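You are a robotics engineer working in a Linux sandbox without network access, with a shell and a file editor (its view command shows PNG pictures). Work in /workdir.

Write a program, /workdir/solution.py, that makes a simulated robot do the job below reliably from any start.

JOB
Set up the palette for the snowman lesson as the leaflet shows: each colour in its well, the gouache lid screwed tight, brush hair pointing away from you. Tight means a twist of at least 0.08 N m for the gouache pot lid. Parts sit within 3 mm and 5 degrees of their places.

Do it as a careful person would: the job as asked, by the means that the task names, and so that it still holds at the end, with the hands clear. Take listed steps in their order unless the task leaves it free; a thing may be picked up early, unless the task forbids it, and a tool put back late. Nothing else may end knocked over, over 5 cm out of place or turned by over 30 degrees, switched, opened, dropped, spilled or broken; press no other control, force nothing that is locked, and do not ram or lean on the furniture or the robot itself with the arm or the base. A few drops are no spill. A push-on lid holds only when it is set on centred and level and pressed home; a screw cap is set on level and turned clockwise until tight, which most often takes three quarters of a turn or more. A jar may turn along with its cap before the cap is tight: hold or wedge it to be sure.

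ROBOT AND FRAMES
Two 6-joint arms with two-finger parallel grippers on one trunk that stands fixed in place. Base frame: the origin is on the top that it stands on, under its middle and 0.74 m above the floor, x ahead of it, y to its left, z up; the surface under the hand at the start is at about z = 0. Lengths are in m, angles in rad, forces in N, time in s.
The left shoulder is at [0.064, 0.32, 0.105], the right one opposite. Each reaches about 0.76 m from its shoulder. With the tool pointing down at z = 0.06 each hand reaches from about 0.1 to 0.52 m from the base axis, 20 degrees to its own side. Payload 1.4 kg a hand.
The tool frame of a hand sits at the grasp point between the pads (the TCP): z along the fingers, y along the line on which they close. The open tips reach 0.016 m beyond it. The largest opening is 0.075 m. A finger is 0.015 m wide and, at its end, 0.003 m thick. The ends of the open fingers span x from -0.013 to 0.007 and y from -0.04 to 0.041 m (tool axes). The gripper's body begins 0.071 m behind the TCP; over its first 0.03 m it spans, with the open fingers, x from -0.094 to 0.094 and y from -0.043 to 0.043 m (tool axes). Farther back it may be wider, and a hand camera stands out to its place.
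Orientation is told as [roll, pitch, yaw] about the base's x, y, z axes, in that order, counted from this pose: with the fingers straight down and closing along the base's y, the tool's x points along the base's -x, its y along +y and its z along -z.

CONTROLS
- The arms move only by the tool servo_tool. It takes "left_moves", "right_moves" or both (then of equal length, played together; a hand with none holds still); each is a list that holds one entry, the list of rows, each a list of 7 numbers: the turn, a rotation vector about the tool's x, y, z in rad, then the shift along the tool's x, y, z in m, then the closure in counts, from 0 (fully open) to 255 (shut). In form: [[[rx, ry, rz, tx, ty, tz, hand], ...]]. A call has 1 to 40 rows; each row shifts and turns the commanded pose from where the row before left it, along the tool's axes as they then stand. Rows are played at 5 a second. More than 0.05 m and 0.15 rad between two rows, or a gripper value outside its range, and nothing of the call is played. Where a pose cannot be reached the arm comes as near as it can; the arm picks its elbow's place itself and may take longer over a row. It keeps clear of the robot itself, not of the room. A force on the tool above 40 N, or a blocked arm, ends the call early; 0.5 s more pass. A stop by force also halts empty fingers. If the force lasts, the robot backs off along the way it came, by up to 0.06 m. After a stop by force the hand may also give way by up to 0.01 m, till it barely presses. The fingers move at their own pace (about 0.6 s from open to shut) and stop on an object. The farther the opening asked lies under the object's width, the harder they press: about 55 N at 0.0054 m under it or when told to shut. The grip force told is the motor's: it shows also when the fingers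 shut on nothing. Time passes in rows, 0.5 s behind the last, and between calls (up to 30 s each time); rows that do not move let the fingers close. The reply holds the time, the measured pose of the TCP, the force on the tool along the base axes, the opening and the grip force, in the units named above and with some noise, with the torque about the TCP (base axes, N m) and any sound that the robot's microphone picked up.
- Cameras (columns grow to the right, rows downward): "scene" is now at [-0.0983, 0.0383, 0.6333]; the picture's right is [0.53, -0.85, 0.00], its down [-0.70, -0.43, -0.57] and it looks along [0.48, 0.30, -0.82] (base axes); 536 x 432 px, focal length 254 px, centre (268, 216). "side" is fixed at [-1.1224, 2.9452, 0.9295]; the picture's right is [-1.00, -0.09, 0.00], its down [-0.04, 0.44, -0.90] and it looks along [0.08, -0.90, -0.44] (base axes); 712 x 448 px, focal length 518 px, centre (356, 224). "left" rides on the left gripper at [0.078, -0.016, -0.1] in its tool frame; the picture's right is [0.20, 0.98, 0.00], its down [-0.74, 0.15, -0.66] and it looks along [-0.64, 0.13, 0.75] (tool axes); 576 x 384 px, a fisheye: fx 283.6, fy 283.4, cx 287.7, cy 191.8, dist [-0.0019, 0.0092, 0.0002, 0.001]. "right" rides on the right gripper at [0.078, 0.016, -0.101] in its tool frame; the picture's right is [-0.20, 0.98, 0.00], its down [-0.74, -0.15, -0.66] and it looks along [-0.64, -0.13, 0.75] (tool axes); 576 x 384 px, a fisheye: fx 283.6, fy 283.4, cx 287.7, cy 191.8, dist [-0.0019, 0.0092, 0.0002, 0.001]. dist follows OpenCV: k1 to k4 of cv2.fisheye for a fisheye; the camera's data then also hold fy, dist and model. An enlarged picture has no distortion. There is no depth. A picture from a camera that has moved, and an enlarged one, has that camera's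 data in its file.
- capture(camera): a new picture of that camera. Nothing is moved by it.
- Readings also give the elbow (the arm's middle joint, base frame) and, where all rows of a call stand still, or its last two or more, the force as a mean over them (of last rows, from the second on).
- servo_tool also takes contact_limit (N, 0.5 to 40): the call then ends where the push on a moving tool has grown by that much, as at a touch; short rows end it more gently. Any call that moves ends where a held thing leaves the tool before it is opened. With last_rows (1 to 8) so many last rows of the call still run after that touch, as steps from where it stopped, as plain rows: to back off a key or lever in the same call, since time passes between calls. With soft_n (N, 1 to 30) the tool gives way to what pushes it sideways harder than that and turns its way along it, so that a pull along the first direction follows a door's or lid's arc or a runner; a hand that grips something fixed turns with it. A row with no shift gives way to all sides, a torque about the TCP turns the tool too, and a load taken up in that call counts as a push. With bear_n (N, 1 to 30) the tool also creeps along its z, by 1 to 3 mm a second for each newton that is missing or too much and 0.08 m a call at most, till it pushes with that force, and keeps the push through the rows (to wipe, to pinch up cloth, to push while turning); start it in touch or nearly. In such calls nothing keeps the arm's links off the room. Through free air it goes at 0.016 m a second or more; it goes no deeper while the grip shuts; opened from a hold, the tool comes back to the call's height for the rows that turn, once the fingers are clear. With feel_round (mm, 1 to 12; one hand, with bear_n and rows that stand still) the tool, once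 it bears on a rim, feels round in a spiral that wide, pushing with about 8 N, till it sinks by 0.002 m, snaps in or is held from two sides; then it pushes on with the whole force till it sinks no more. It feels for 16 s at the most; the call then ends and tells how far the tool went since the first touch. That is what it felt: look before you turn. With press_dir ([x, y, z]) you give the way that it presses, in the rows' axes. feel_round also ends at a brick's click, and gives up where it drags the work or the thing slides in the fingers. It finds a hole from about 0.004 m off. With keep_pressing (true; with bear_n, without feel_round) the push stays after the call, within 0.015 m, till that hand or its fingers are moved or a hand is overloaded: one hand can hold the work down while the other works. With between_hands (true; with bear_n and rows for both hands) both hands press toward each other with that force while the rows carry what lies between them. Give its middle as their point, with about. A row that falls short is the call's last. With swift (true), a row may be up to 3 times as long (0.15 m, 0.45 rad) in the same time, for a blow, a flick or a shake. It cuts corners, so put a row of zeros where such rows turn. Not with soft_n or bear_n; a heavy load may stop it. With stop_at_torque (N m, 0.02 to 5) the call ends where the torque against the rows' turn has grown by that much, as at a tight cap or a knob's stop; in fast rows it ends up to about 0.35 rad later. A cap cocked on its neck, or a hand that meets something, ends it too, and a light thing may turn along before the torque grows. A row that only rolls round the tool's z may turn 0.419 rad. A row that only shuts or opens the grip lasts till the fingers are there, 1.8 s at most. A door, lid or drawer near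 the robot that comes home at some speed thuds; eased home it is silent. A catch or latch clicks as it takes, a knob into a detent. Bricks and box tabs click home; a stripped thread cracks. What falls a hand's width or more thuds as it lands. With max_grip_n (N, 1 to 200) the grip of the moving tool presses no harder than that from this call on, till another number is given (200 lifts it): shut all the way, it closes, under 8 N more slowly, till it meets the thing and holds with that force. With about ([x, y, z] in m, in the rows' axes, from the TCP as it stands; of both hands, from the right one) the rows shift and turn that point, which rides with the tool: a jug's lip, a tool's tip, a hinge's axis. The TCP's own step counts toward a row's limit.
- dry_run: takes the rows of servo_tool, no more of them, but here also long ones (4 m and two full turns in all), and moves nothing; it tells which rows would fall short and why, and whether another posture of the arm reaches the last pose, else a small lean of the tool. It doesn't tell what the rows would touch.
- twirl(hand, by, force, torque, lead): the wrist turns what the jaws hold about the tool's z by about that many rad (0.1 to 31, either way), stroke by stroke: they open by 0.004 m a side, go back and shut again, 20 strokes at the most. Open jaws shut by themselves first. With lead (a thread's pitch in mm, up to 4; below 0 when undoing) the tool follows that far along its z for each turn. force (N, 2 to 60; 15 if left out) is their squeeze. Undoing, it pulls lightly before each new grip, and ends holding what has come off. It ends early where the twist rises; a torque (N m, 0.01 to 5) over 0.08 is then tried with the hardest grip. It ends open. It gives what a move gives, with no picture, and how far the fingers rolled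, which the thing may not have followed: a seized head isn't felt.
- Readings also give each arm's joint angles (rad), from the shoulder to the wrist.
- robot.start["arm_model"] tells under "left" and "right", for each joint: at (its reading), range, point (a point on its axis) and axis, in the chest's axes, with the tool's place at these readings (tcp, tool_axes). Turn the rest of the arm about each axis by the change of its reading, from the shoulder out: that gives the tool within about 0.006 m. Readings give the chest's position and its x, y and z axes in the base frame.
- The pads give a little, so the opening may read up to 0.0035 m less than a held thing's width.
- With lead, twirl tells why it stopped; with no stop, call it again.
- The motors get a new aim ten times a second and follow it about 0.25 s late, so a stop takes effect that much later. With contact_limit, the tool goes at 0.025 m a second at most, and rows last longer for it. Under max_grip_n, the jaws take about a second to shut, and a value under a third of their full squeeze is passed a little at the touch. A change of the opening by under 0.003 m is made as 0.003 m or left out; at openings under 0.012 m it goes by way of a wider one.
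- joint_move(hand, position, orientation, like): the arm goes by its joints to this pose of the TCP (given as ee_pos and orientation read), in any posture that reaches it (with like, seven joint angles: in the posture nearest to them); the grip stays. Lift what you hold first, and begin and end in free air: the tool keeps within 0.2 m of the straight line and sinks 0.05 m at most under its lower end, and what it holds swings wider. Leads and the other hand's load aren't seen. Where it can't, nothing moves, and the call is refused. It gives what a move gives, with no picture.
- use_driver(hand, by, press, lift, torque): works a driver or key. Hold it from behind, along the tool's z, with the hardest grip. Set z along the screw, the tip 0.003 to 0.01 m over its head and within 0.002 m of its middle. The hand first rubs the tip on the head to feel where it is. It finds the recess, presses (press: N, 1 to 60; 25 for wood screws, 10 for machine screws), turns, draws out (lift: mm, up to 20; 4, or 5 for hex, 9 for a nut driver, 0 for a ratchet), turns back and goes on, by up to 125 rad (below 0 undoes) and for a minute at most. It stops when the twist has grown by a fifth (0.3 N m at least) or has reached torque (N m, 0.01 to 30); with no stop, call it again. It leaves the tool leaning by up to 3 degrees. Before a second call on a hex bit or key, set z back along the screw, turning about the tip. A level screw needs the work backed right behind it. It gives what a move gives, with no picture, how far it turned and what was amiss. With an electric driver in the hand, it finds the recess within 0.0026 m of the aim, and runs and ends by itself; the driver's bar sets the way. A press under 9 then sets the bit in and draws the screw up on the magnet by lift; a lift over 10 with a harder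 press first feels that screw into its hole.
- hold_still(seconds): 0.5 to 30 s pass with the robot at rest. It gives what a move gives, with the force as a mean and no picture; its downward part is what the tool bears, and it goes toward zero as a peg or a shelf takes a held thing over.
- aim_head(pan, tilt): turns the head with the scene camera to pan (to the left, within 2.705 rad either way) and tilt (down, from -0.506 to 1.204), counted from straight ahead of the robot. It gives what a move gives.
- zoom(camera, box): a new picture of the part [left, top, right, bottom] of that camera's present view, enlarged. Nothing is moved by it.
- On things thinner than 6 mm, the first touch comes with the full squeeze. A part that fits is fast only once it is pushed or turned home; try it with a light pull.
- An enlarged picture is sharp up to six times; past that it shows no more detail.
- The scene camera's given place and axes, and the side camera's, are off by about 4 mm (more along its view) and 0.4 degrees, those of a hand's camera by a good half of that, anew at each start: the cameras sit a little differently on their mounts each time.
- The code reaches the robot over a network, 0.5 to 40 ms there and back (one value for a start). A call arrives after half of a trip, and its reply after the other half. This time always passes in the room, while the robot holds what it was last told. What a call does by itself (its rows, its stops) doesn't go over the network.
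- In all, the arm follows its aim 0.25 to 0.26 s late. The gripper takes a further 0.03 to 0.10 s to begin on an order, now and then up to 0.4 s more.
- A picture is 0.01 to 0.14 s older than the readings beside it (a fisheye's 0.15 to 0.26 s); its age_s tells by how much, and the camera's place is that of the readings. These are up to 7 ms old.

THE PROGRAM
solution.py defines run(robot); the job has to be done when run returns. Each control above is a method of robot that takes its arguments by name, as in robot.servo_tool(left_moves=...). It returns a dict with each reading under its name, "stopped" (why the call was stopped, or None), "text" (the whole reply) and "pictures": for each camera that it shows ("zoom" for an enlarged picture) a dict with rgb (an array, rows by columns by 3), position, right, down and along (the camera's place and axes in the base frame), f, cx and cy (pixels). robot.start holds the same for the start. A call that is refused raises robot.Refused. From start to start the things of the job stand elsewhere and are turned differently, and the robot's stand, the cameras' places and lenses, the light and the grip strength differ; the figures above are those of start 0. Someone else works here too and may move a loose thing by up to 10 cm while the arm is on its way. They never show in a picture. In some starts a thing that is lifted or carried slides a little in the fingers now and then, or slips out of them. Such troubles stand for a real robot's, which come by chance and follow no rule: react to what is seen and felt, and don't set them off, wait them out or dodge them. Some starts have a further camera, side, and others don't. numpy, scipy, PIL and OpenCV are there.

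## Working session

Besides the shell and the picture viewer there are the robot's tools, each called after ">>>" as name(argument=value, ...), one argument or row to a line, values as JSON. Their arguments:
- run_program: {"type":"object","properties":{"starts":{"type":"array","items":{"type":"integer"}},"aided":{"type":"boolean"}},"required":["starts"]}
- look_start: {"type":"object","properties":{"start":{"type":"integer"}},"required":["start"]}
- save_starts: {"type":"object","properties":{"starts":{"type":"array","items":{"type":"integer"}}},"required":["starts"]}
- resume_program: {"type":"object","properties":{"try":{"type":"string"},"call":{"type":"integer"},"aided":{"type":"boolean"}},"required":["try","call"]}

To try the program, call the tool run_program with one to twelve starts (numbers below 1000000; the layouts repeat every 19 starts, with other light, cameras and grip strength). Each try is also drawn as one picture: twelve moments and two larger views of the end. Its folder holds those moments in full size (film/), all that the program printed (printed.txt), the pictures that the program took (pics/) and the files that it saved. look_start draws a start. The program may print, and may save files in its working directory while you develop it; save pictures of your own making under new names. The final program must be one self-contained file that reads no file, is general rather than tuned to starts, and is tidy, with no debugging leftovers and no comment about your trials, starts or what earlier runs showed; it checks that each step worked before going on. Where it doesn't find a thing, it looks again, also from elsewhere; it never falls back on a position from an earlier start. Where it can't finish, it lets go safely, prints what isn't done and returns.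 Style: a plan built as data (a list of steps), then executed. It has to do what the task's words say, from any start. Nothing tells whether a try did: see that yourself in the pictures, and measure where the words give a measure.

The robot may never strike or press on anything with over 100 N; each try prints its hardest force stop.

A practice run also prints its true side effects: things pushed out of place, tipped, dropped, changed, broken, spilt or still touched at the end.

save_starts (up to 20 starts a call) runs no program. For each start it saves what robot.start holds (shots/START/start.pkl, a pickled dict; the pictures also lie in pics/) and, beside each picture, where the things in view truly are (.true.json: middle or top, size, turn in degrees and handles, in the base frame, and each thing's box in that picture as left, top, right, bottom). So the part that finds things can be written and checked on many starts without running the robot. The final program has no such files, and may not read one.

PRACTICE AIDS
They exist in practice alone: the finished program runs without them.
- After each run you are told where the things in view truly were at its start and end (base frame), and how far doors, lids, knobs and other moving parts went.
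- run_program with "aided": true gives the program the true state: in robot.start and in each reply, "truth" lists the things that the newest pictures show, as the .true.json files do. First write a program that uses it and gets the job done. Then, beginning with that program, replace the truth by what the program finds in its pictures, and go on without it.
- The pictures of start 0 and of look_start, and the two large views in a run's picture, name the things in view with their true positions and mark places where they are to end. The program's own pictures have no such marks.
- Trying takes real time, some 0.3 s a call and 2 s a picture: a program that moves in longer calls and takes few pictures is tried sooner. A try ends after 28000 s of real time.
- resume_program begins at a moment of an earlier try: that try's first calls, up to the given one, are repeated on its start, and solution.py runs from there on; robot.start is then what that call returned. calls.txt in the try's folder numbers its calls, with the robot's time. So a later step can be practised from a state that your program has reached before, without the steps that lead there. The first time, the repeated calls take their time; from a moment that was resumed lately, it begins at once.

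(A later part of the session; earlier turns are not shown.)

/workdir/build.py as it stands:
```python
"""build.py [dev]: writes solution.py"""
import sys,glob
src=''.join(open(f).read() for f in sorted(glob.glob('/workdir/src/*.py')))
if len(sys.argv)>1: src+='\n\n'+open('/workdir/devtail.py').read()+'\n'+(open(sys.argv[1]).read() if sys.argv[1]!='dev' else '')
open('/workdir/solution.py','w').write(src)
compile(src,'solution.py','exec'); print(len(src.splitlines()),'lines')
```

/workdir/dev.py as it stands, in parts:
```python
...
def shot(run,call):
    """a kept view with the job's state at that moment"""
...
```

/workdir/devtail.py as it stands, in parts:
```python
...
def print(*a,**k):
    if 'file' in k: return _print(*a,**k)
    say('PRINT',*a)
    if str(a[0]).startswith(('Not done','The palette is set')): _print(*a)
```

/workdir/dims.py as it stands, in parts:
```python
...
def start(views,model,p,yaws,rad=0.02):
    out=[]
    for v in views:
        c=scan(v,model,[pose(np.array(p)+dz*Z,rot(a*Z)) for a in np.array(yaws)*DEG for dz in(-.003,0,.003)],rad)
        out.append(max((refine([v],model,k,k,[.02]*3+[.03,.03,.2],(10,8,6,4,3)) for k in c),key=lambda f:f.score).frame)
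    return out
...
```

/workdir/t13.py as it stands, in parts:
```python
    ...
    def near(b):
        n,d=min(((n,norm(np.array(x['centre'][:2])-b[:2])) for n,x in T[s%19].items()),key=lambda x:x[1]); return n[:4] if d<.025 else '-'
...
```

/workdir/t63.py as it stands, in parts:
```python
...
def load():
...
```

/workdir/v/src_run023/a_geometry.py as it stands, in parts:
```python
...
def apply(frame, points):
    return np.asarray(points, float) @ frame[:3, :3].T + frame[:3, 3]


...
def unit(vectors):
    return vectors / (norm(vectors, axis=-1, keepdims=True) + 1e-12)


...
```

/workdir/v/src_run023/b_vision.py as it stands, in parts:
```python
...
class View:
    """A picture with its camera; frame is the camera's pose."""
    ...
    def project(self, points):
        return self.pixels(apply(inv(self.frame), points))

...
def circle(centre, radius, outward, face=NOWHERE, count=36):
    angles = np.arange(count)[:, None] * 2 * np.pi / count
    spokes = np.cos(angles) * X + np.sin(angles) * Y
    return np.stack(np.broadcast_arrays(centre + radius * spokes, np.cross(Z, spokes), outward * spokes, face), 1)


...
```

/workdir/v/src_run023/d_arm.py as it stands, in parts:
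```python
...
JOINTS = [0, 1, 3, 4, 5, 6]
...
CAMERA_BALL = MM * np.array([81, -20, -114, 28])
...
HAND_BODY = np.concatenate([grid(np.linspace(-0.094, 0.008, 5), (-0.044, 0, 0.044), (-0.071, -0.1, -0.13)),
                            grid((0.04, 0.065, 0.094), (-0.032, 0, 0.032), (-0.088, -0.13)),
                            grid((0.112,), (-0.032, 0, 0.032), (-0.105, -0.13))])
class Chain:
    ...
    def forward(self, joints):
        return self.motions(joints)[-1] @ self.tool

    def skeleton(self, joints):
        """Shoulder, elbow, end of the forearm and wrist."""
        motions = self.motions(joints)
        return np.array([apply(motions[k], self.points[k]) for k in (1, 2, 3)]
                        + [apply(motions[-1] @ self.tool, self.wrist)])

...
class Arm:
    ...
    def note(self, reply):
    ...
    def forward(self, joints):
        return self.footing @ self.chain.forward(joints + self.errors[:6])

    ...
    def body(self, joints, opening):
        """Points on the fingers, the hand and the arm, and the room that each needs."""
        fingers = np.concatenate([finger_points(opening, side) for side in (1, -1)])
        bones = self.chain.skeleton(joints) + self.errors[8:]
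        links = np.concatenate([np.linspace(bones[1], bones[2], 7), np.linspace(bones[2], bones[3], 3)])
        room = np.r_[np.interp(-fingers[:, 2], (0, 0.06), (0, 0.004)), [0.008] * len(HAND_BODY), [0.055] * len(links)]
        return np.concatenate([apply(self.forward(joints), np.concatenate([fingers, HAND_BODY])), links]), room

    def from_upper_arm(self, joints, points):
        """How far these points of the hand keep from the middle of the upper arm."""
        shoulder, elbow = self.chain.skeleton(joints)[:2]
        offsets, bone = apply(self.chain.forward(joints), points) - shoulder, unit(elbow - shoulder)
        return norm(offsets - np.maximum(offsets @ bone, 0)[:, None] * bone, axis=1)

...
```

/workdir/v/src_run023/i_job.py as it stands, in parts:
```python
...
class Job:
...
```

```bash
cd /workdir && export OMP_NUM_THREADS=1 && cat > t76.py <<'EOF'
from h import *
rows=[]
for run in sorted(glob.glob('runs/02[023]_*'))+sorted(glob.glob('runs/01[0-9]_*')):
    try: log=pickle.load(open(run+'/log.pkl','rb')); st=pickle.load(open(run+'/start.pkl','rb'))
    except Exception as e: continue
    class R: start=st
    job=Job(R)
    for e in log:
        if len(e)!=4: break
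        c,n,k,r=e
        if n!='servo_tool': continue
        arm=job.arms['right_moves' in k]; arm.note(r)
        txt=r['text']; touch="on the robot's body" in txt or 'blocked' in txt
        q=np.array(r[arm.side+'_joint angles'])[JOINTS]
        rad=norm((arm.reading[:3,3]-arm.chain.base)[:2])
        if rad<0.2 or touch: rows.append((run[5:],c,arm.side,touch,q,r[arm.side+'_width'],rad,arm,re.findall(r'\([^()]*body[^()]*\)',txt)))
print(len(rows))
pickle.dump([x[:7] for x in rows],open('v/near.pkl','wb'))
for run,c,side,touch,q,w,rad,arm,why in rows:
    if touch:
        F=arm.chain.forward(q); sh,el=arm.chain.skeleton(q)[:2]
        d=arm.from_upper_arm(q,HAND_BODY); i=d.argmin(); cam=arm.from_upper_arm(q,CAMERA_BALL[None,:3]*[1,arm.sign,1])[0]
        P=apply(F,HAND_BODY); db=norm((P-arm.chain.base)[:,:2],axis=1); j=db.argmin()
        print(run,c,side,q.round(2),'w %.0f r %.0f z %.0f'%(w*1e3,rad*1e3,F[2,3]*1e3),'upper %.0f at'%(d[i]*1e3),(HAND_BODY[i]*1e3).round(),'cam %.0f'%(cam*1e3),'base axis %.0f z %.0f'%(db[j]*1e3,P[j,2]*1e3),'shoulder in tool',(apply(inv(F),sh)*1e3).round(),why[-1][:40] if why else '')
EOF
python t76.py
```

```text
561
020_start14 409 left [ 0.99 -0.03  2.22  1.31  1.29  0.52] w 75 r 149 z 76 upper 81 at [ 112.   32. -105.] cam 137 base axis 92 z 217 shoulder in tool [ 67. 117.  -8.] (arm near the robot's body)
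020_start14 437 left [ 1.83 -0.53  2.4   1.28  1.43 -1.78] w 42 r 145 z 73 upper 85 at [-43. -44. -71.] cam 183 base axis 90 z 210 shoulder in tool [ -48. -117.  -28.] (hand on the robot's body)
023_start63 46 left [-1.36 -0.58  2.56  1.02  1.63 -1.56] w 50 r 168 z 50 upper 86 at [-43. -44. -71.] cam 173 base axis 97 z 169 shoulder in tool [ -48. -130.  -78.] (hand on the robot's body)
023_start63 125 left [-1.34 -0.36  2.35  1.21  1.76  0.96] w 45 r 137 z 66 upper 88 at [  8.  44. -71.] cam 148 base axis 95 z 150 shoulder in tool [ 60. 103. -31.] (hand on the robot's body)
```

```bash
cd /workdir && cat > solution.py <<'EOF'
import numpy as np, cv2, pickle
def run(robot):
    r=robot.aim_head(pan=1.35,tilt=0.9)
    print(r['left_ee_pos'],r['left_joint angles'],r['left_orientation'])
    p=robot.capture(camera='scene')['pictures']['scene']
    d=np.array([0.06,0.40,0.15])-p['position']
    u=p['cx']+p['f']*(d@p['right'])/(d@p['along']); v=p['cy']+p['f']*(d@p['down'])/(d@p['along'])
    z=robot.zoom(camera='scene',box=[int(u-80),int(v-64),int(u+80),int(v+64)])
    out=dict(r=dict(r),z=z['pictures']['zoom'])
    try:
        p=robot.capture(camera='side')['pictures']['side']
        d=np.array([0.06,0.40,0.15])-p['position']
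        u=p['cx']+p['f']*(d@p['right'])/(d@p['along']); v=p['cy']+p['f']*(d@p['down'])/(d@p['along'])
        out['s']=robot.zoom(camera='side',box=[int(u-60),int(v-38),int(u+60),int(v+38)])['pictures']['zoom']
    except Exception as e: print(e)
    pickle.dump(out,open('out.pkl','wb'))
EOF
true
```

```text
(no output)
```

>>> resume_program(
  try="023_start63",
  call=46,
)

```text
start 63: the program ran to its end; ended at 90 s after 5 calls; force stops 0; side effects: pan green is still touched; picture: runs/024_start63/film.png
truly, at the start (base frame, m): ochre paint pan middle [0.498, 0.734, 0.02], turned 45.0 degrees; orange paint pan middle [0.123, 0.404, 0.011], turned -152.0 degrees; lemon paint pan middle [0.413, 0.566, 0.02], turned 122.0 degrees; leaf green paint pan middle [0.058, 0.438, 0.011], turned -109.0 degrees; turquoise paint pan middle [0.486, 0.535, 0.02], turned -95.0 degrees; cobalt paint pan middle [0.093, 0.545, 0.011], turned -87.0 degrees; violet paint pan middle [0.076, 0.623, 0.011], turned 143.0 degrees; grey paint pan middle [0.486, 0.603, 0.02], turned -91.0 degrees; sienna paint pan middle [0.199, 0.572, 0.02], turned 112.0 degrees; red paint pan middle [0.438, 0.723, 0.02], turned 79.0 degrees; rose paint pan middle [0.211, 0.337, 0.02], turned -11.0 degrees; black paint pan middle [0.419, 0.671, 0.02], turned -86.0 degrees; mixing dish middle [0.3, 0.015, 0.02], turned 0.0 degrees; steel dipper middle [0.48, -0.011, 0.032], turned 86.0 degrees; square gouache pot middle [0.191, 0.512, 0.032], turned -80.0 degrees; teal wash brush middle [0.349, -0.075, 0.029], turned 0.0 degrees
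truly, at the end (base frame, m): ochre paint pan middle [0.498, 0.734, 0.02], turned 45.0 degrees; orange paint pan middle [0.123, 0.404, 0.011], turned -152.0 degrees; lemon paint pan middle [0.413, 0.566, 0.02], turned 122.0 degrees; leaf green paint pan middle [0.058, 0.439, 0.011], turned -109.0 degrees; turquoise paint pan middle [0.486, 0.535, 0.02], turned -95.0 degrees; cobalt paint pan middle [0.093, 0.545, 0.011], turned -87.0 degrees; violet paint pan middle [0.076, 0.623, 0.011], turned 143.0 degrees; grey paint pan middle [0.486, 0.603, 0.02], turned -91.0 degrees; sienna paint pan middle [0.199, 0.572, 0.02], turned 112.0 degrees; red paint pan middle [0.438, 0.723, 0.02], turned 79.0 degrees; rose paint pan middle [0.211, 0.337, 0.02], turned -11.0 degrees; black paint pan middle [0.419, 0.671, 0.02], turned -86.0 degrees; mixing dish middle [0.3, 0.015, 0.02], turned 0.0 degrees; steel dipper middle [0.48, -0.011, 0.032], turned 86.0 degrees; square gouache pot middle [0.191, 0.512, 0.032], turned -80.0 degrees; teal wash brush middle [0.349, -0.075, 0.029], turned 0.0 degrees
[0.0402, 0.4668, 0.0497] [-1.365, -0.583, 0.0, 2.555, 1.018, 1.628, -1.56] [0.152, 0.054, -0.187]
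```

```bash
cd /workdir && export OMP_NUM_THREADS=1 && python build.py dev && cat > t77.py <<'EOF'
from h import *
o=pickle.load(open('runs/024_start63/out.pkl','rb'))
v,job=shot('023_start63',43); arm=job.arms[0]; arm.note(o['r'])
ims=[]
for k in 'zs':
    if k not in o: continue
    w=View(o[k]); im=cv2.resize(w.rgb[:,:,::-1],None,fx=1.7,fy=1.7,interpolation=cv2.INTER_CUBIC); im=np.clip(im.astype(np.float32)**.75*4.2,0,255).astype(np.uint8)
    pts,room=arm.body(arm.joints,arm.opening)
    for p in w.project(pts[160:]): cv2.circle(im,tuple((p*1.7).astype(int)),2,(0,255,0),-1)
    for p in w.project(arm.chain.skeleton(arm.joints)+arm.errors[8:]): cv2.circle(im,tuple((p*1.7).astype(int)),4,(0,0,255),-1)
    ims.append(cv2.resize(im,(int(im.shape[1]*730/im.shape[0]),730)))
cv2.imwrite('v/a.png',np.hstack(ims))
EOF
python t77.py
```

```text
2283 lines
```

View /workdir/v/a.png

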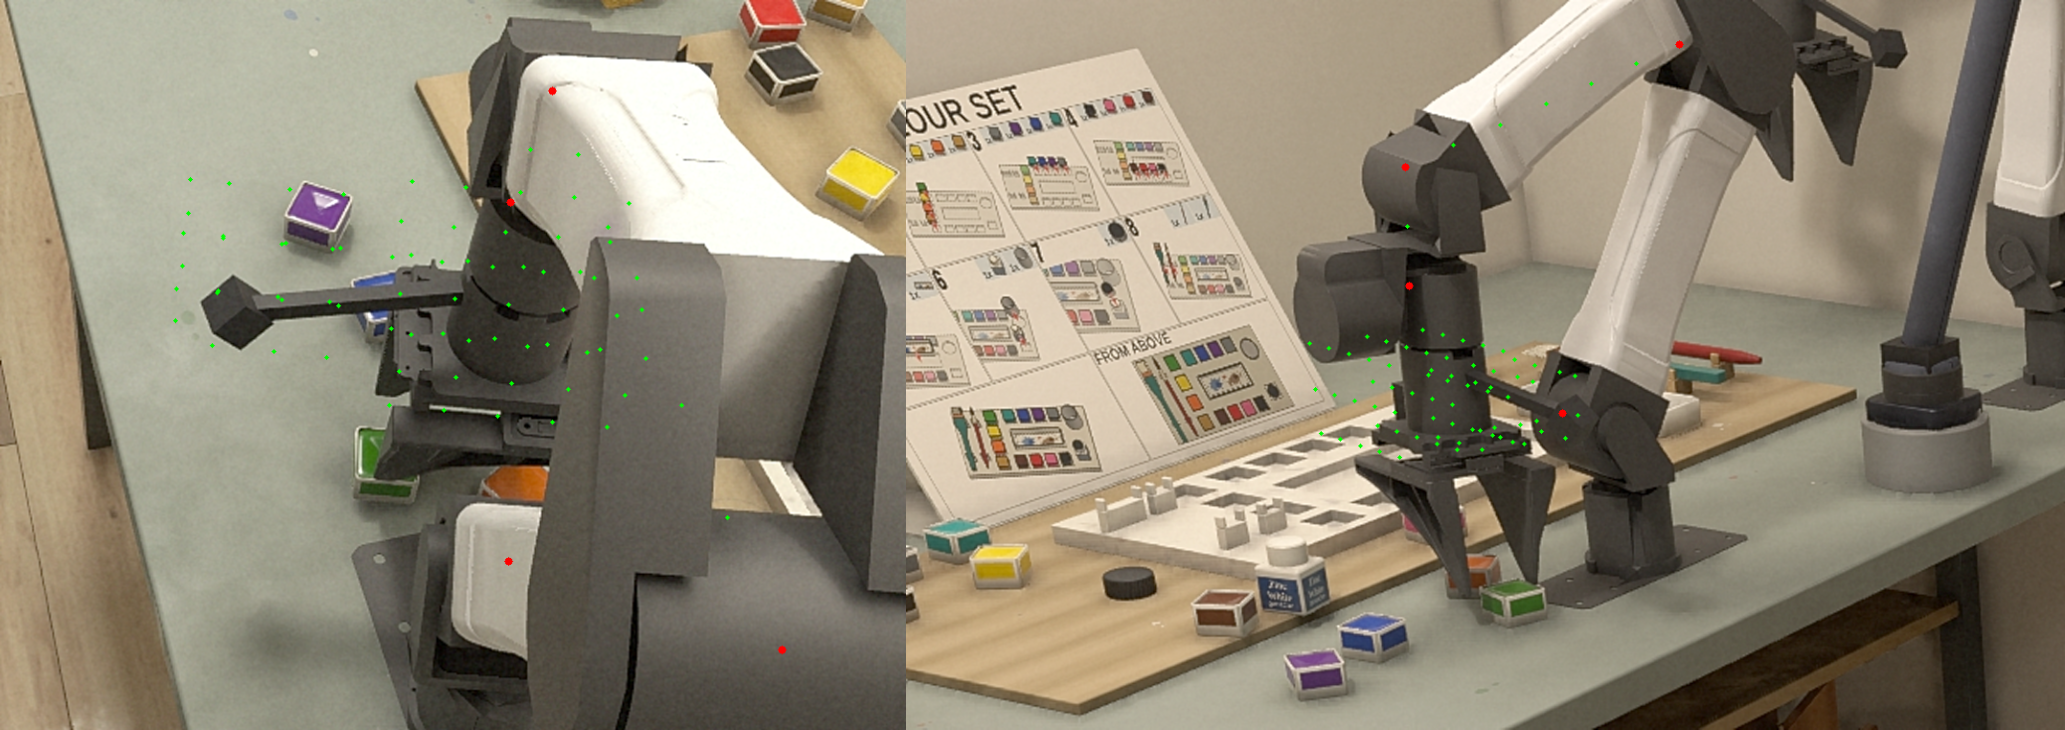

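```bash
cd /workdir && export OMP_NUM_THREADS=1 && cat > t78.py <<'EOF'
from h import *
rows=pickle.load(open('v/near.pkl','rb'))
class R: start=pickle.load(open('runs/023_start63/start.pkl','rb'))
job=Job(R); out=[]
for run,c,side,touch,q,w,rad in rows:
    arm=job.arms[side=='right']; F=arm.chain.forward(q); sh,el=arm.chain.skeleton(q)[:2]
    S=apply(inv(F),sh); E=apply(inv(F),el); b=unit(E-S)
    ref=np.array([-.03,0,-.07]); p=S+max((ref-S)@b,0)*b
    d=arm.from_upper_arm(q,HAND_BODY[:45]).min()
    out.append((d,run,c,side,touch or (run,c)==('023_start63',40),q,w,S,p))
out.sort(key=lambda x:x[0]); last=set()
for d,run,c,side,touch,q,w,S,p in out:
    key=(run,tuple((q/.15).round()),touch)
    if key in last or d>.097: continue
    last.add(key)
    print('%3.0f'%(d*1e3),run,c,side[0],'TOUCH' if touch else '     ',q.round(2),'w %.0f'%(w*1e3),'S',(S*1e3).round(),'nearest',(p*1e3).round())
EOF
python t78.py | head -70
```

```text
 52 020_start7 252 l       [-0.76 -0.46  2.56  1.1   1.42  0.82] w 37 S [ 24.  94. -70.] nearest [ 24.  94. -70.]
 53 023_start66 170 l       [ 0.17 -0.54  2.56  1.08  1.35 -0.8 ] w 37 S [ 54. -70. -72.] nearest [ 54. -70. -72.]
 54 020_start15 32 l       [-0.37 -0.28  2.5   1.16  1.52  0.75] w 35 S [ 38.  85. -54.] nearest [ 38.  85. -54.]
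 56 023_start66 168 l       [ 0.13 -0.56  2.48  1.19  1.35 -0.84] w 56 S [ 53. -71. -50.] nearest [ 53. -71. -50.]
 59 020_start7 150 l       [-0.49 -0.56  2.61  1.08  1.55 -1.23] w 50 S [  -6. -101.  -78.] nearest [  -6. -101.  -78.]
 59 020_start3 402 l       [ 1.06 -0.33  2.49  1.17  1.78 -0.77] w 60 S [ 24. -99. -55.] nearest [ 24. -99. -55.]
 61 020_start7 250 l       [-0.81 -0.47  2.45  1.22  1.41  0.75] w 48 S [ 28.  94. -42.] nearest [ 28.  94. -42.]
 61 018_start4 438 l       [-0.89 -0.46  2.55  1.03  1.58 -0.79] w 51 S [ 45. -92. -76.] nearest [ 45. -92. -76.]
 62 020_start7 149 l       [-0.49 -0.58  2.52  1.19  1.55 -1.23] w 50 S [  -5. -102.  -53.] nearest [  -5. -102.  -53.]
 62 020_start15 30 l       [-0.38 -0.3   2.42  1.26  1.52  0.75] w 48 S [ 37.  84. -31.] nearest [ 37.  84. -31.]
 63 020_start8 193 l       [ 0.39 -0.32  2.48  1.14  1.51 -0.93] w 37 S [ 37. -97. -54.] nearest [ 37. -97. -54.]
 65 018_start4 437 l       [-0.88 -0.49  2.46  1.14  1.58 -0.79] w 51 S [ 47. -93. -52.] nearest [ 47. -93. -52.]
 66 020_start3 401 l       [ 1.08 -0.34  2.44  1.24  1.78 -0.75] w 60 S [  23. -100.  -39.] nearest [  23. -100.  -39.]
 66 020_start15 316 l       [ 0.7  -0.25  2.47  1.14  1.7  -0.74] w 56 S [ 41. -97. -53.] nearest [ 41. -97. -53.]
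 67 023_start66 167 l       [ 0.1  -0.56  2.4   1.28  1.35 -0.88] w 56 S [ 55. -71. -29.] nearest [ 55. -71. -29.]
 67 020_start3 409 l       [ 0.58 -0.33  2.45  1.19  1.4  -1.17] w 44 S [  23. -105.  -46.] nearest [  23. -105.  -46.]
 68 023_start66 165 l       [ 0.18 -0.59  2.4   1.26  1.42 -0.79] w 75 S [ 56. -71. -30.] nearest [ 56. -71. -30.]
 70 013_start3 112 l       [ 0.97 -0.47  2.35  1.36  1.83 -0.49] w 75 S [ 34. -88. -16.] nearest [ 35. -88. -17.]
 70 020_start7 249 l       [-0.82 -0.46  2.39  1.28  1.41  0.72] w 59 S [ 32.  95. -27.] nearest [ 32.  95. -27.]
 71 020_start0 268 l       [-1.17 -0.61  2.58  0.93  1.32 -0.98] w 36 S [  47. -103.  -95.] nearest [  47. -103.  -95.]
 72 020_start7 148 l       [-0.48 -0.59  2.42  1.28  1.55 -1.22] w 56 S [  -3. -102.  -29.] nearest [  -3. -102.  -29.]
 72 023_start61 167 l       [-1.01 -0.47  2.39  1.24  1.56 -0.71] w 54 S [ 54. -83. -30.] nearest [ 54. -83. -30.]
 73 020_start0 266 l       [-1.23 -0.63  2.49  1.07  1.3  -1.05] w 51 S [  48. -105.  -69.] nearest [  48. -105.  -69.]
 73 020_start15 310 l       [ 1.09 -0.38  2.39  1.26  1.83 -0.6 ] w 75 S [ 37. -99. -31.] nearest [ 37. -99. -31.]
 73 020_start8 191 l       [ 0.37 -0.32  2.4   1.23  1.51 -0.95] w 57 S [  36. -100.  -33.] nearest [  36. -100.  -33.]
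 74 018_start4 434 l       [-0.92 -0.52  2.38  1.25  1.55 -0.81] w 75 S [ 47. -91. -28.] nearest [ 47. -91. -28.]
 74 020_start3 398 l       [ 1.13 -0.35  2.35  1.33  1.77 -0.71] w 75 S [ 24. -98. -17.] nearest [ 24. -98. -17.]
 74 023_start66 146 l       [-1.05 -0.59  2.4   1.23  1.72  1.03] w 75 S [ 39. 100. -34.] nearest [ 39. 100. -34.]
 74 023_start66 274 l       [-0.71 -0.47  2.52  1.07  1.57  1.17] w 50 S [  6. 118. -68.] nearest [  6. 118. -68.]
 75 020_start15 29 l       [-0.4  -0.3   2.33  1.34  1.52  0.73] w 48 S [ 39.  85. -10.] nearest [ 39.  85. -10.]
 75 020_start15 33 l       [-0.39 -0.33  2.31  1.4   1.52  0.74] w 35 S [32. 82. -0.] nearest [35. 84. -6.]
 75 020_start1 79 l       [-2.18 -0.38  2.51  1.01  1.6   0.77] w 34 S [ 61.  97. -75.] nearest [ 61.  97. -75.]
 75 020_start3 396 l       [-0.1  -0.58  2.39  1.33  1.49  1.09] w 75 S [ -5. 101. -20.] nearest [ -5. 101. -20.]
 75 020_start3 400 l       [ 1.12 -0.35  2.34  1.34  1.77 -0.71] w 63 S [ 23. -99. -15.] nearest [ 23. -99. -15.]
 75 020_start11 188 l       [ 1.03 -0.28  2.34  1.33  1.73 -0.66] w 75 S [ 35. -92. -14.] nearest [ 35. -92. -14.]
 75 020_start8 188 l       [ 0.54 -0.41  2.35  1.29  1.59 -0.75] w 75 S [ 45. -88. -19.] nearest [ 45. -88. -19.]
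 76 020_start7 245 l       [-0.4  -0.56  2.38  1.35  1.3  -1.47] w 75 S [   7. -101.  -21.] nearest [   7. -101.  -21.]
 76 020_start0 265 l       [-1.29 -0.64  2.41  1.19  1.29 -1.1 ] w 57 S [  48. -103.  -44.] nearest [  48. -103.  -44.]
 77 013_start4 188 l       [-0.23 -0.51  2.58  1.03  1.56 -1.77] w 50 S [ -68. -120.  -79.] nearest [ -68. -120.  -79.]
 77 023_start61 173 l       [-1.43 -0.28  2.47  1.08  1.31 -0.74] w 65 S [ 78. -75. -64.] nearest [ 78. -75. -64.]
 77 023_start66 151 l       [-1.28 -0.39  2.52  0.98  1.57  0.76] w 34 S [ 61.  99. -79.] nearest [ 61.  99. -79.]
 77 020_start15 25 l       [ 0.29 -0.46  2.35  1.4   1.89  1.52] w 75 S [ 11.  99. -15.] nearest [ 11.  99. -15.]
 78 018_start4 721 l       [-0.21 -0.5   2.57  1.03  1.57 -1.75] w 50 S [ -66. -121.  -78.] nearest [ -66. -121.  -78.]
 78 020_start0 263 l       [-1.31 -0.62  2.4   1.2   1.26 -1.14] w 75 S [  48. -105.  -43.] nearest [  48. -105.  -43.]
 78 013_start4 187 l       [-0.22 -0.54  2.49  1.14  1.57 -1.76] w 50 S [ -67. -120.  -55.] nearest [ -67. -120.  -55.]
 78 023_start66 273 l       [-0.72 -0.49  2.45  1.16  1.57  1.16] w 50 S [  7. 119. -48.] nearest [  7. 119. -48.]
 78 020_start3 407 l       [ 0.56 -0.34  2.37  1.29  1.41 -1.19] w 71 S [  23. -104.  -22.] nearest [  23. -104.  -22.]
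 79 023_start66 173 l       [ 0.12 -0.57  2.31  1.36  1.36 -0.85] w 37 S [ 61. -67.  -8.] nearest [ 61. -67.  -9.]
 79 018_start4 720 l       [-0.21 -0.53  2.49  1.14  1.57 -1.76] w 50 S [ -66. -121.  -55.] nearest [ -66. -121.  -55.]
 79 020_start1 77 l       [-2.18 -0.41  2.41  1.13  1.6   0.77] w 51 S [ 62.  98. -48.] nearest [ 62.  98. -48.]
 80 023_start66 149 l       [-1.28 -0.43  2.43  1.1   1.57  0.75] w 41 S [ 62. 100. -53.] nearest [ 62. 100. -53.]
 80 020_start7 93 l       [ 0.25 -0.39  2.48  1.02  1.48  0.67] w 50 S [ 67.  98. -70.] nearest [ 67.  98. -70.]
 81 023_start61 163 l       [-0.99 -0.4   2.33  1.29  1.54 -0.91] w 75 S [ 39. -99. -16.] nearest [ 39. -99. -16.]
 82 020_start7 244 l       [-0.82 -0.45  2.3   1.36  1.42  0.71] w 75 S [33. 98. -5.] nearest [ 35.  99. -10.]
 82 020_start14 411 l       [ 1.45 -0.51  2.38  1.2   1.59  0.98] w 75 S [ 34. 112. -34.] nearest [ 34. 112. -34.]
 82 020_start15 312 l       [ 0.73 -0.3   2.33  1.3   1.7  -0.73] w 75 S [  40. -100.  -15.] nearest [  40. -100.  -15.]
 82 020_start0 269 l       [-1.25 -0.65  2.38  1.19  1.3  -1.05] w 36 S [  55. -104.  -40.] nearest [  55. -104.  -40.]
 82 020_start3 403 l       [ 1.12 -0.35  2.29  1.4   1.78 -0.72] w 60 S [  21. -102.   -1.] nearest [  26. -104.  -10.]
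 83 020_start7 92 l       [ 0.25 -0.42  2.41  1.12  1.48  0.66] w 50 S [ 66.  99. -50.] nearest [ 66.  99. -50.]
 83 020_start15 314 l       [ 0.73 -0.27  2.31  1.33  1.7  -0.72] w 59 S [ 39. -99. -10.] nearest [ 39. -99. -10.]
 83 023_start61 172 l       [-1.46 -0.3   2.38  1.2   1.32 -0.78] w 65 S [ 79. -74. -38.] nearest [ 79. -74. -38.]
 84 020_start8 190 l       [ 0.38 -0.33  2.31  1.32  1.52 -0.95] w 57 S [ 38. -99. -10.] nearest [ 38. -99. -10.]
 84 023_start63 91 l       [-1.46 -0.28  2.47  1.01  1.55  0.73] w 34 S [ 68. 103. -71.] nearest [ 68. 103. -71.]
 84 023_start63 45 l       [-1.36 -0.58  2.5   1.11  1.63 -1.56] w 50 S [ -48. -128.  -60.] nearest [ -48. -128.  -60.]
 85 020_start14 437 l TOUCH [ 1.83 -0.53  2.4   1.28  1.43 -1.78] w 42 S [ -48. -117.  -28.] nearest [ -48. -117.  -28.]
 85 018_start4 717 l       [-0.2  -0.58  2.42  1.24  1.55 -1.74] w 75 S [ -62. -120.  -34.] nearest [ -62. -120.  -34.]
 85 020_start14 436 l       [ 1.83 -0.52  2.4   1.3   1.42 -1.78] w 45 S [ -47. -116.  -25.] nearest [ -47. -116.  -25.]
 85 023_start61 168 l       [-1.01 -0.48  2.28  1.34  1.56 -0.71] w 54 S [ 55. -83.  -3.] nearest [ 56. -84.  -7.]
 86 023_start63 46 l TOUCH [-1.36 -0.58  2.56  1.02  1.63 -1.56] w 50 S [ -48. -130.  -78.] nearest [ -48. -130.  -78.]
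 86 013_start4 190 l       [-0.22 -0.54  2.42  1.22  1.56 -1.76] w 34 S [ -67. -123.  -35.] nearest [ -67. -123.  -35.]Exception ignored on flushing sys.stdout:
BrokenPipeError: [Errno 32] Broken pipe
```

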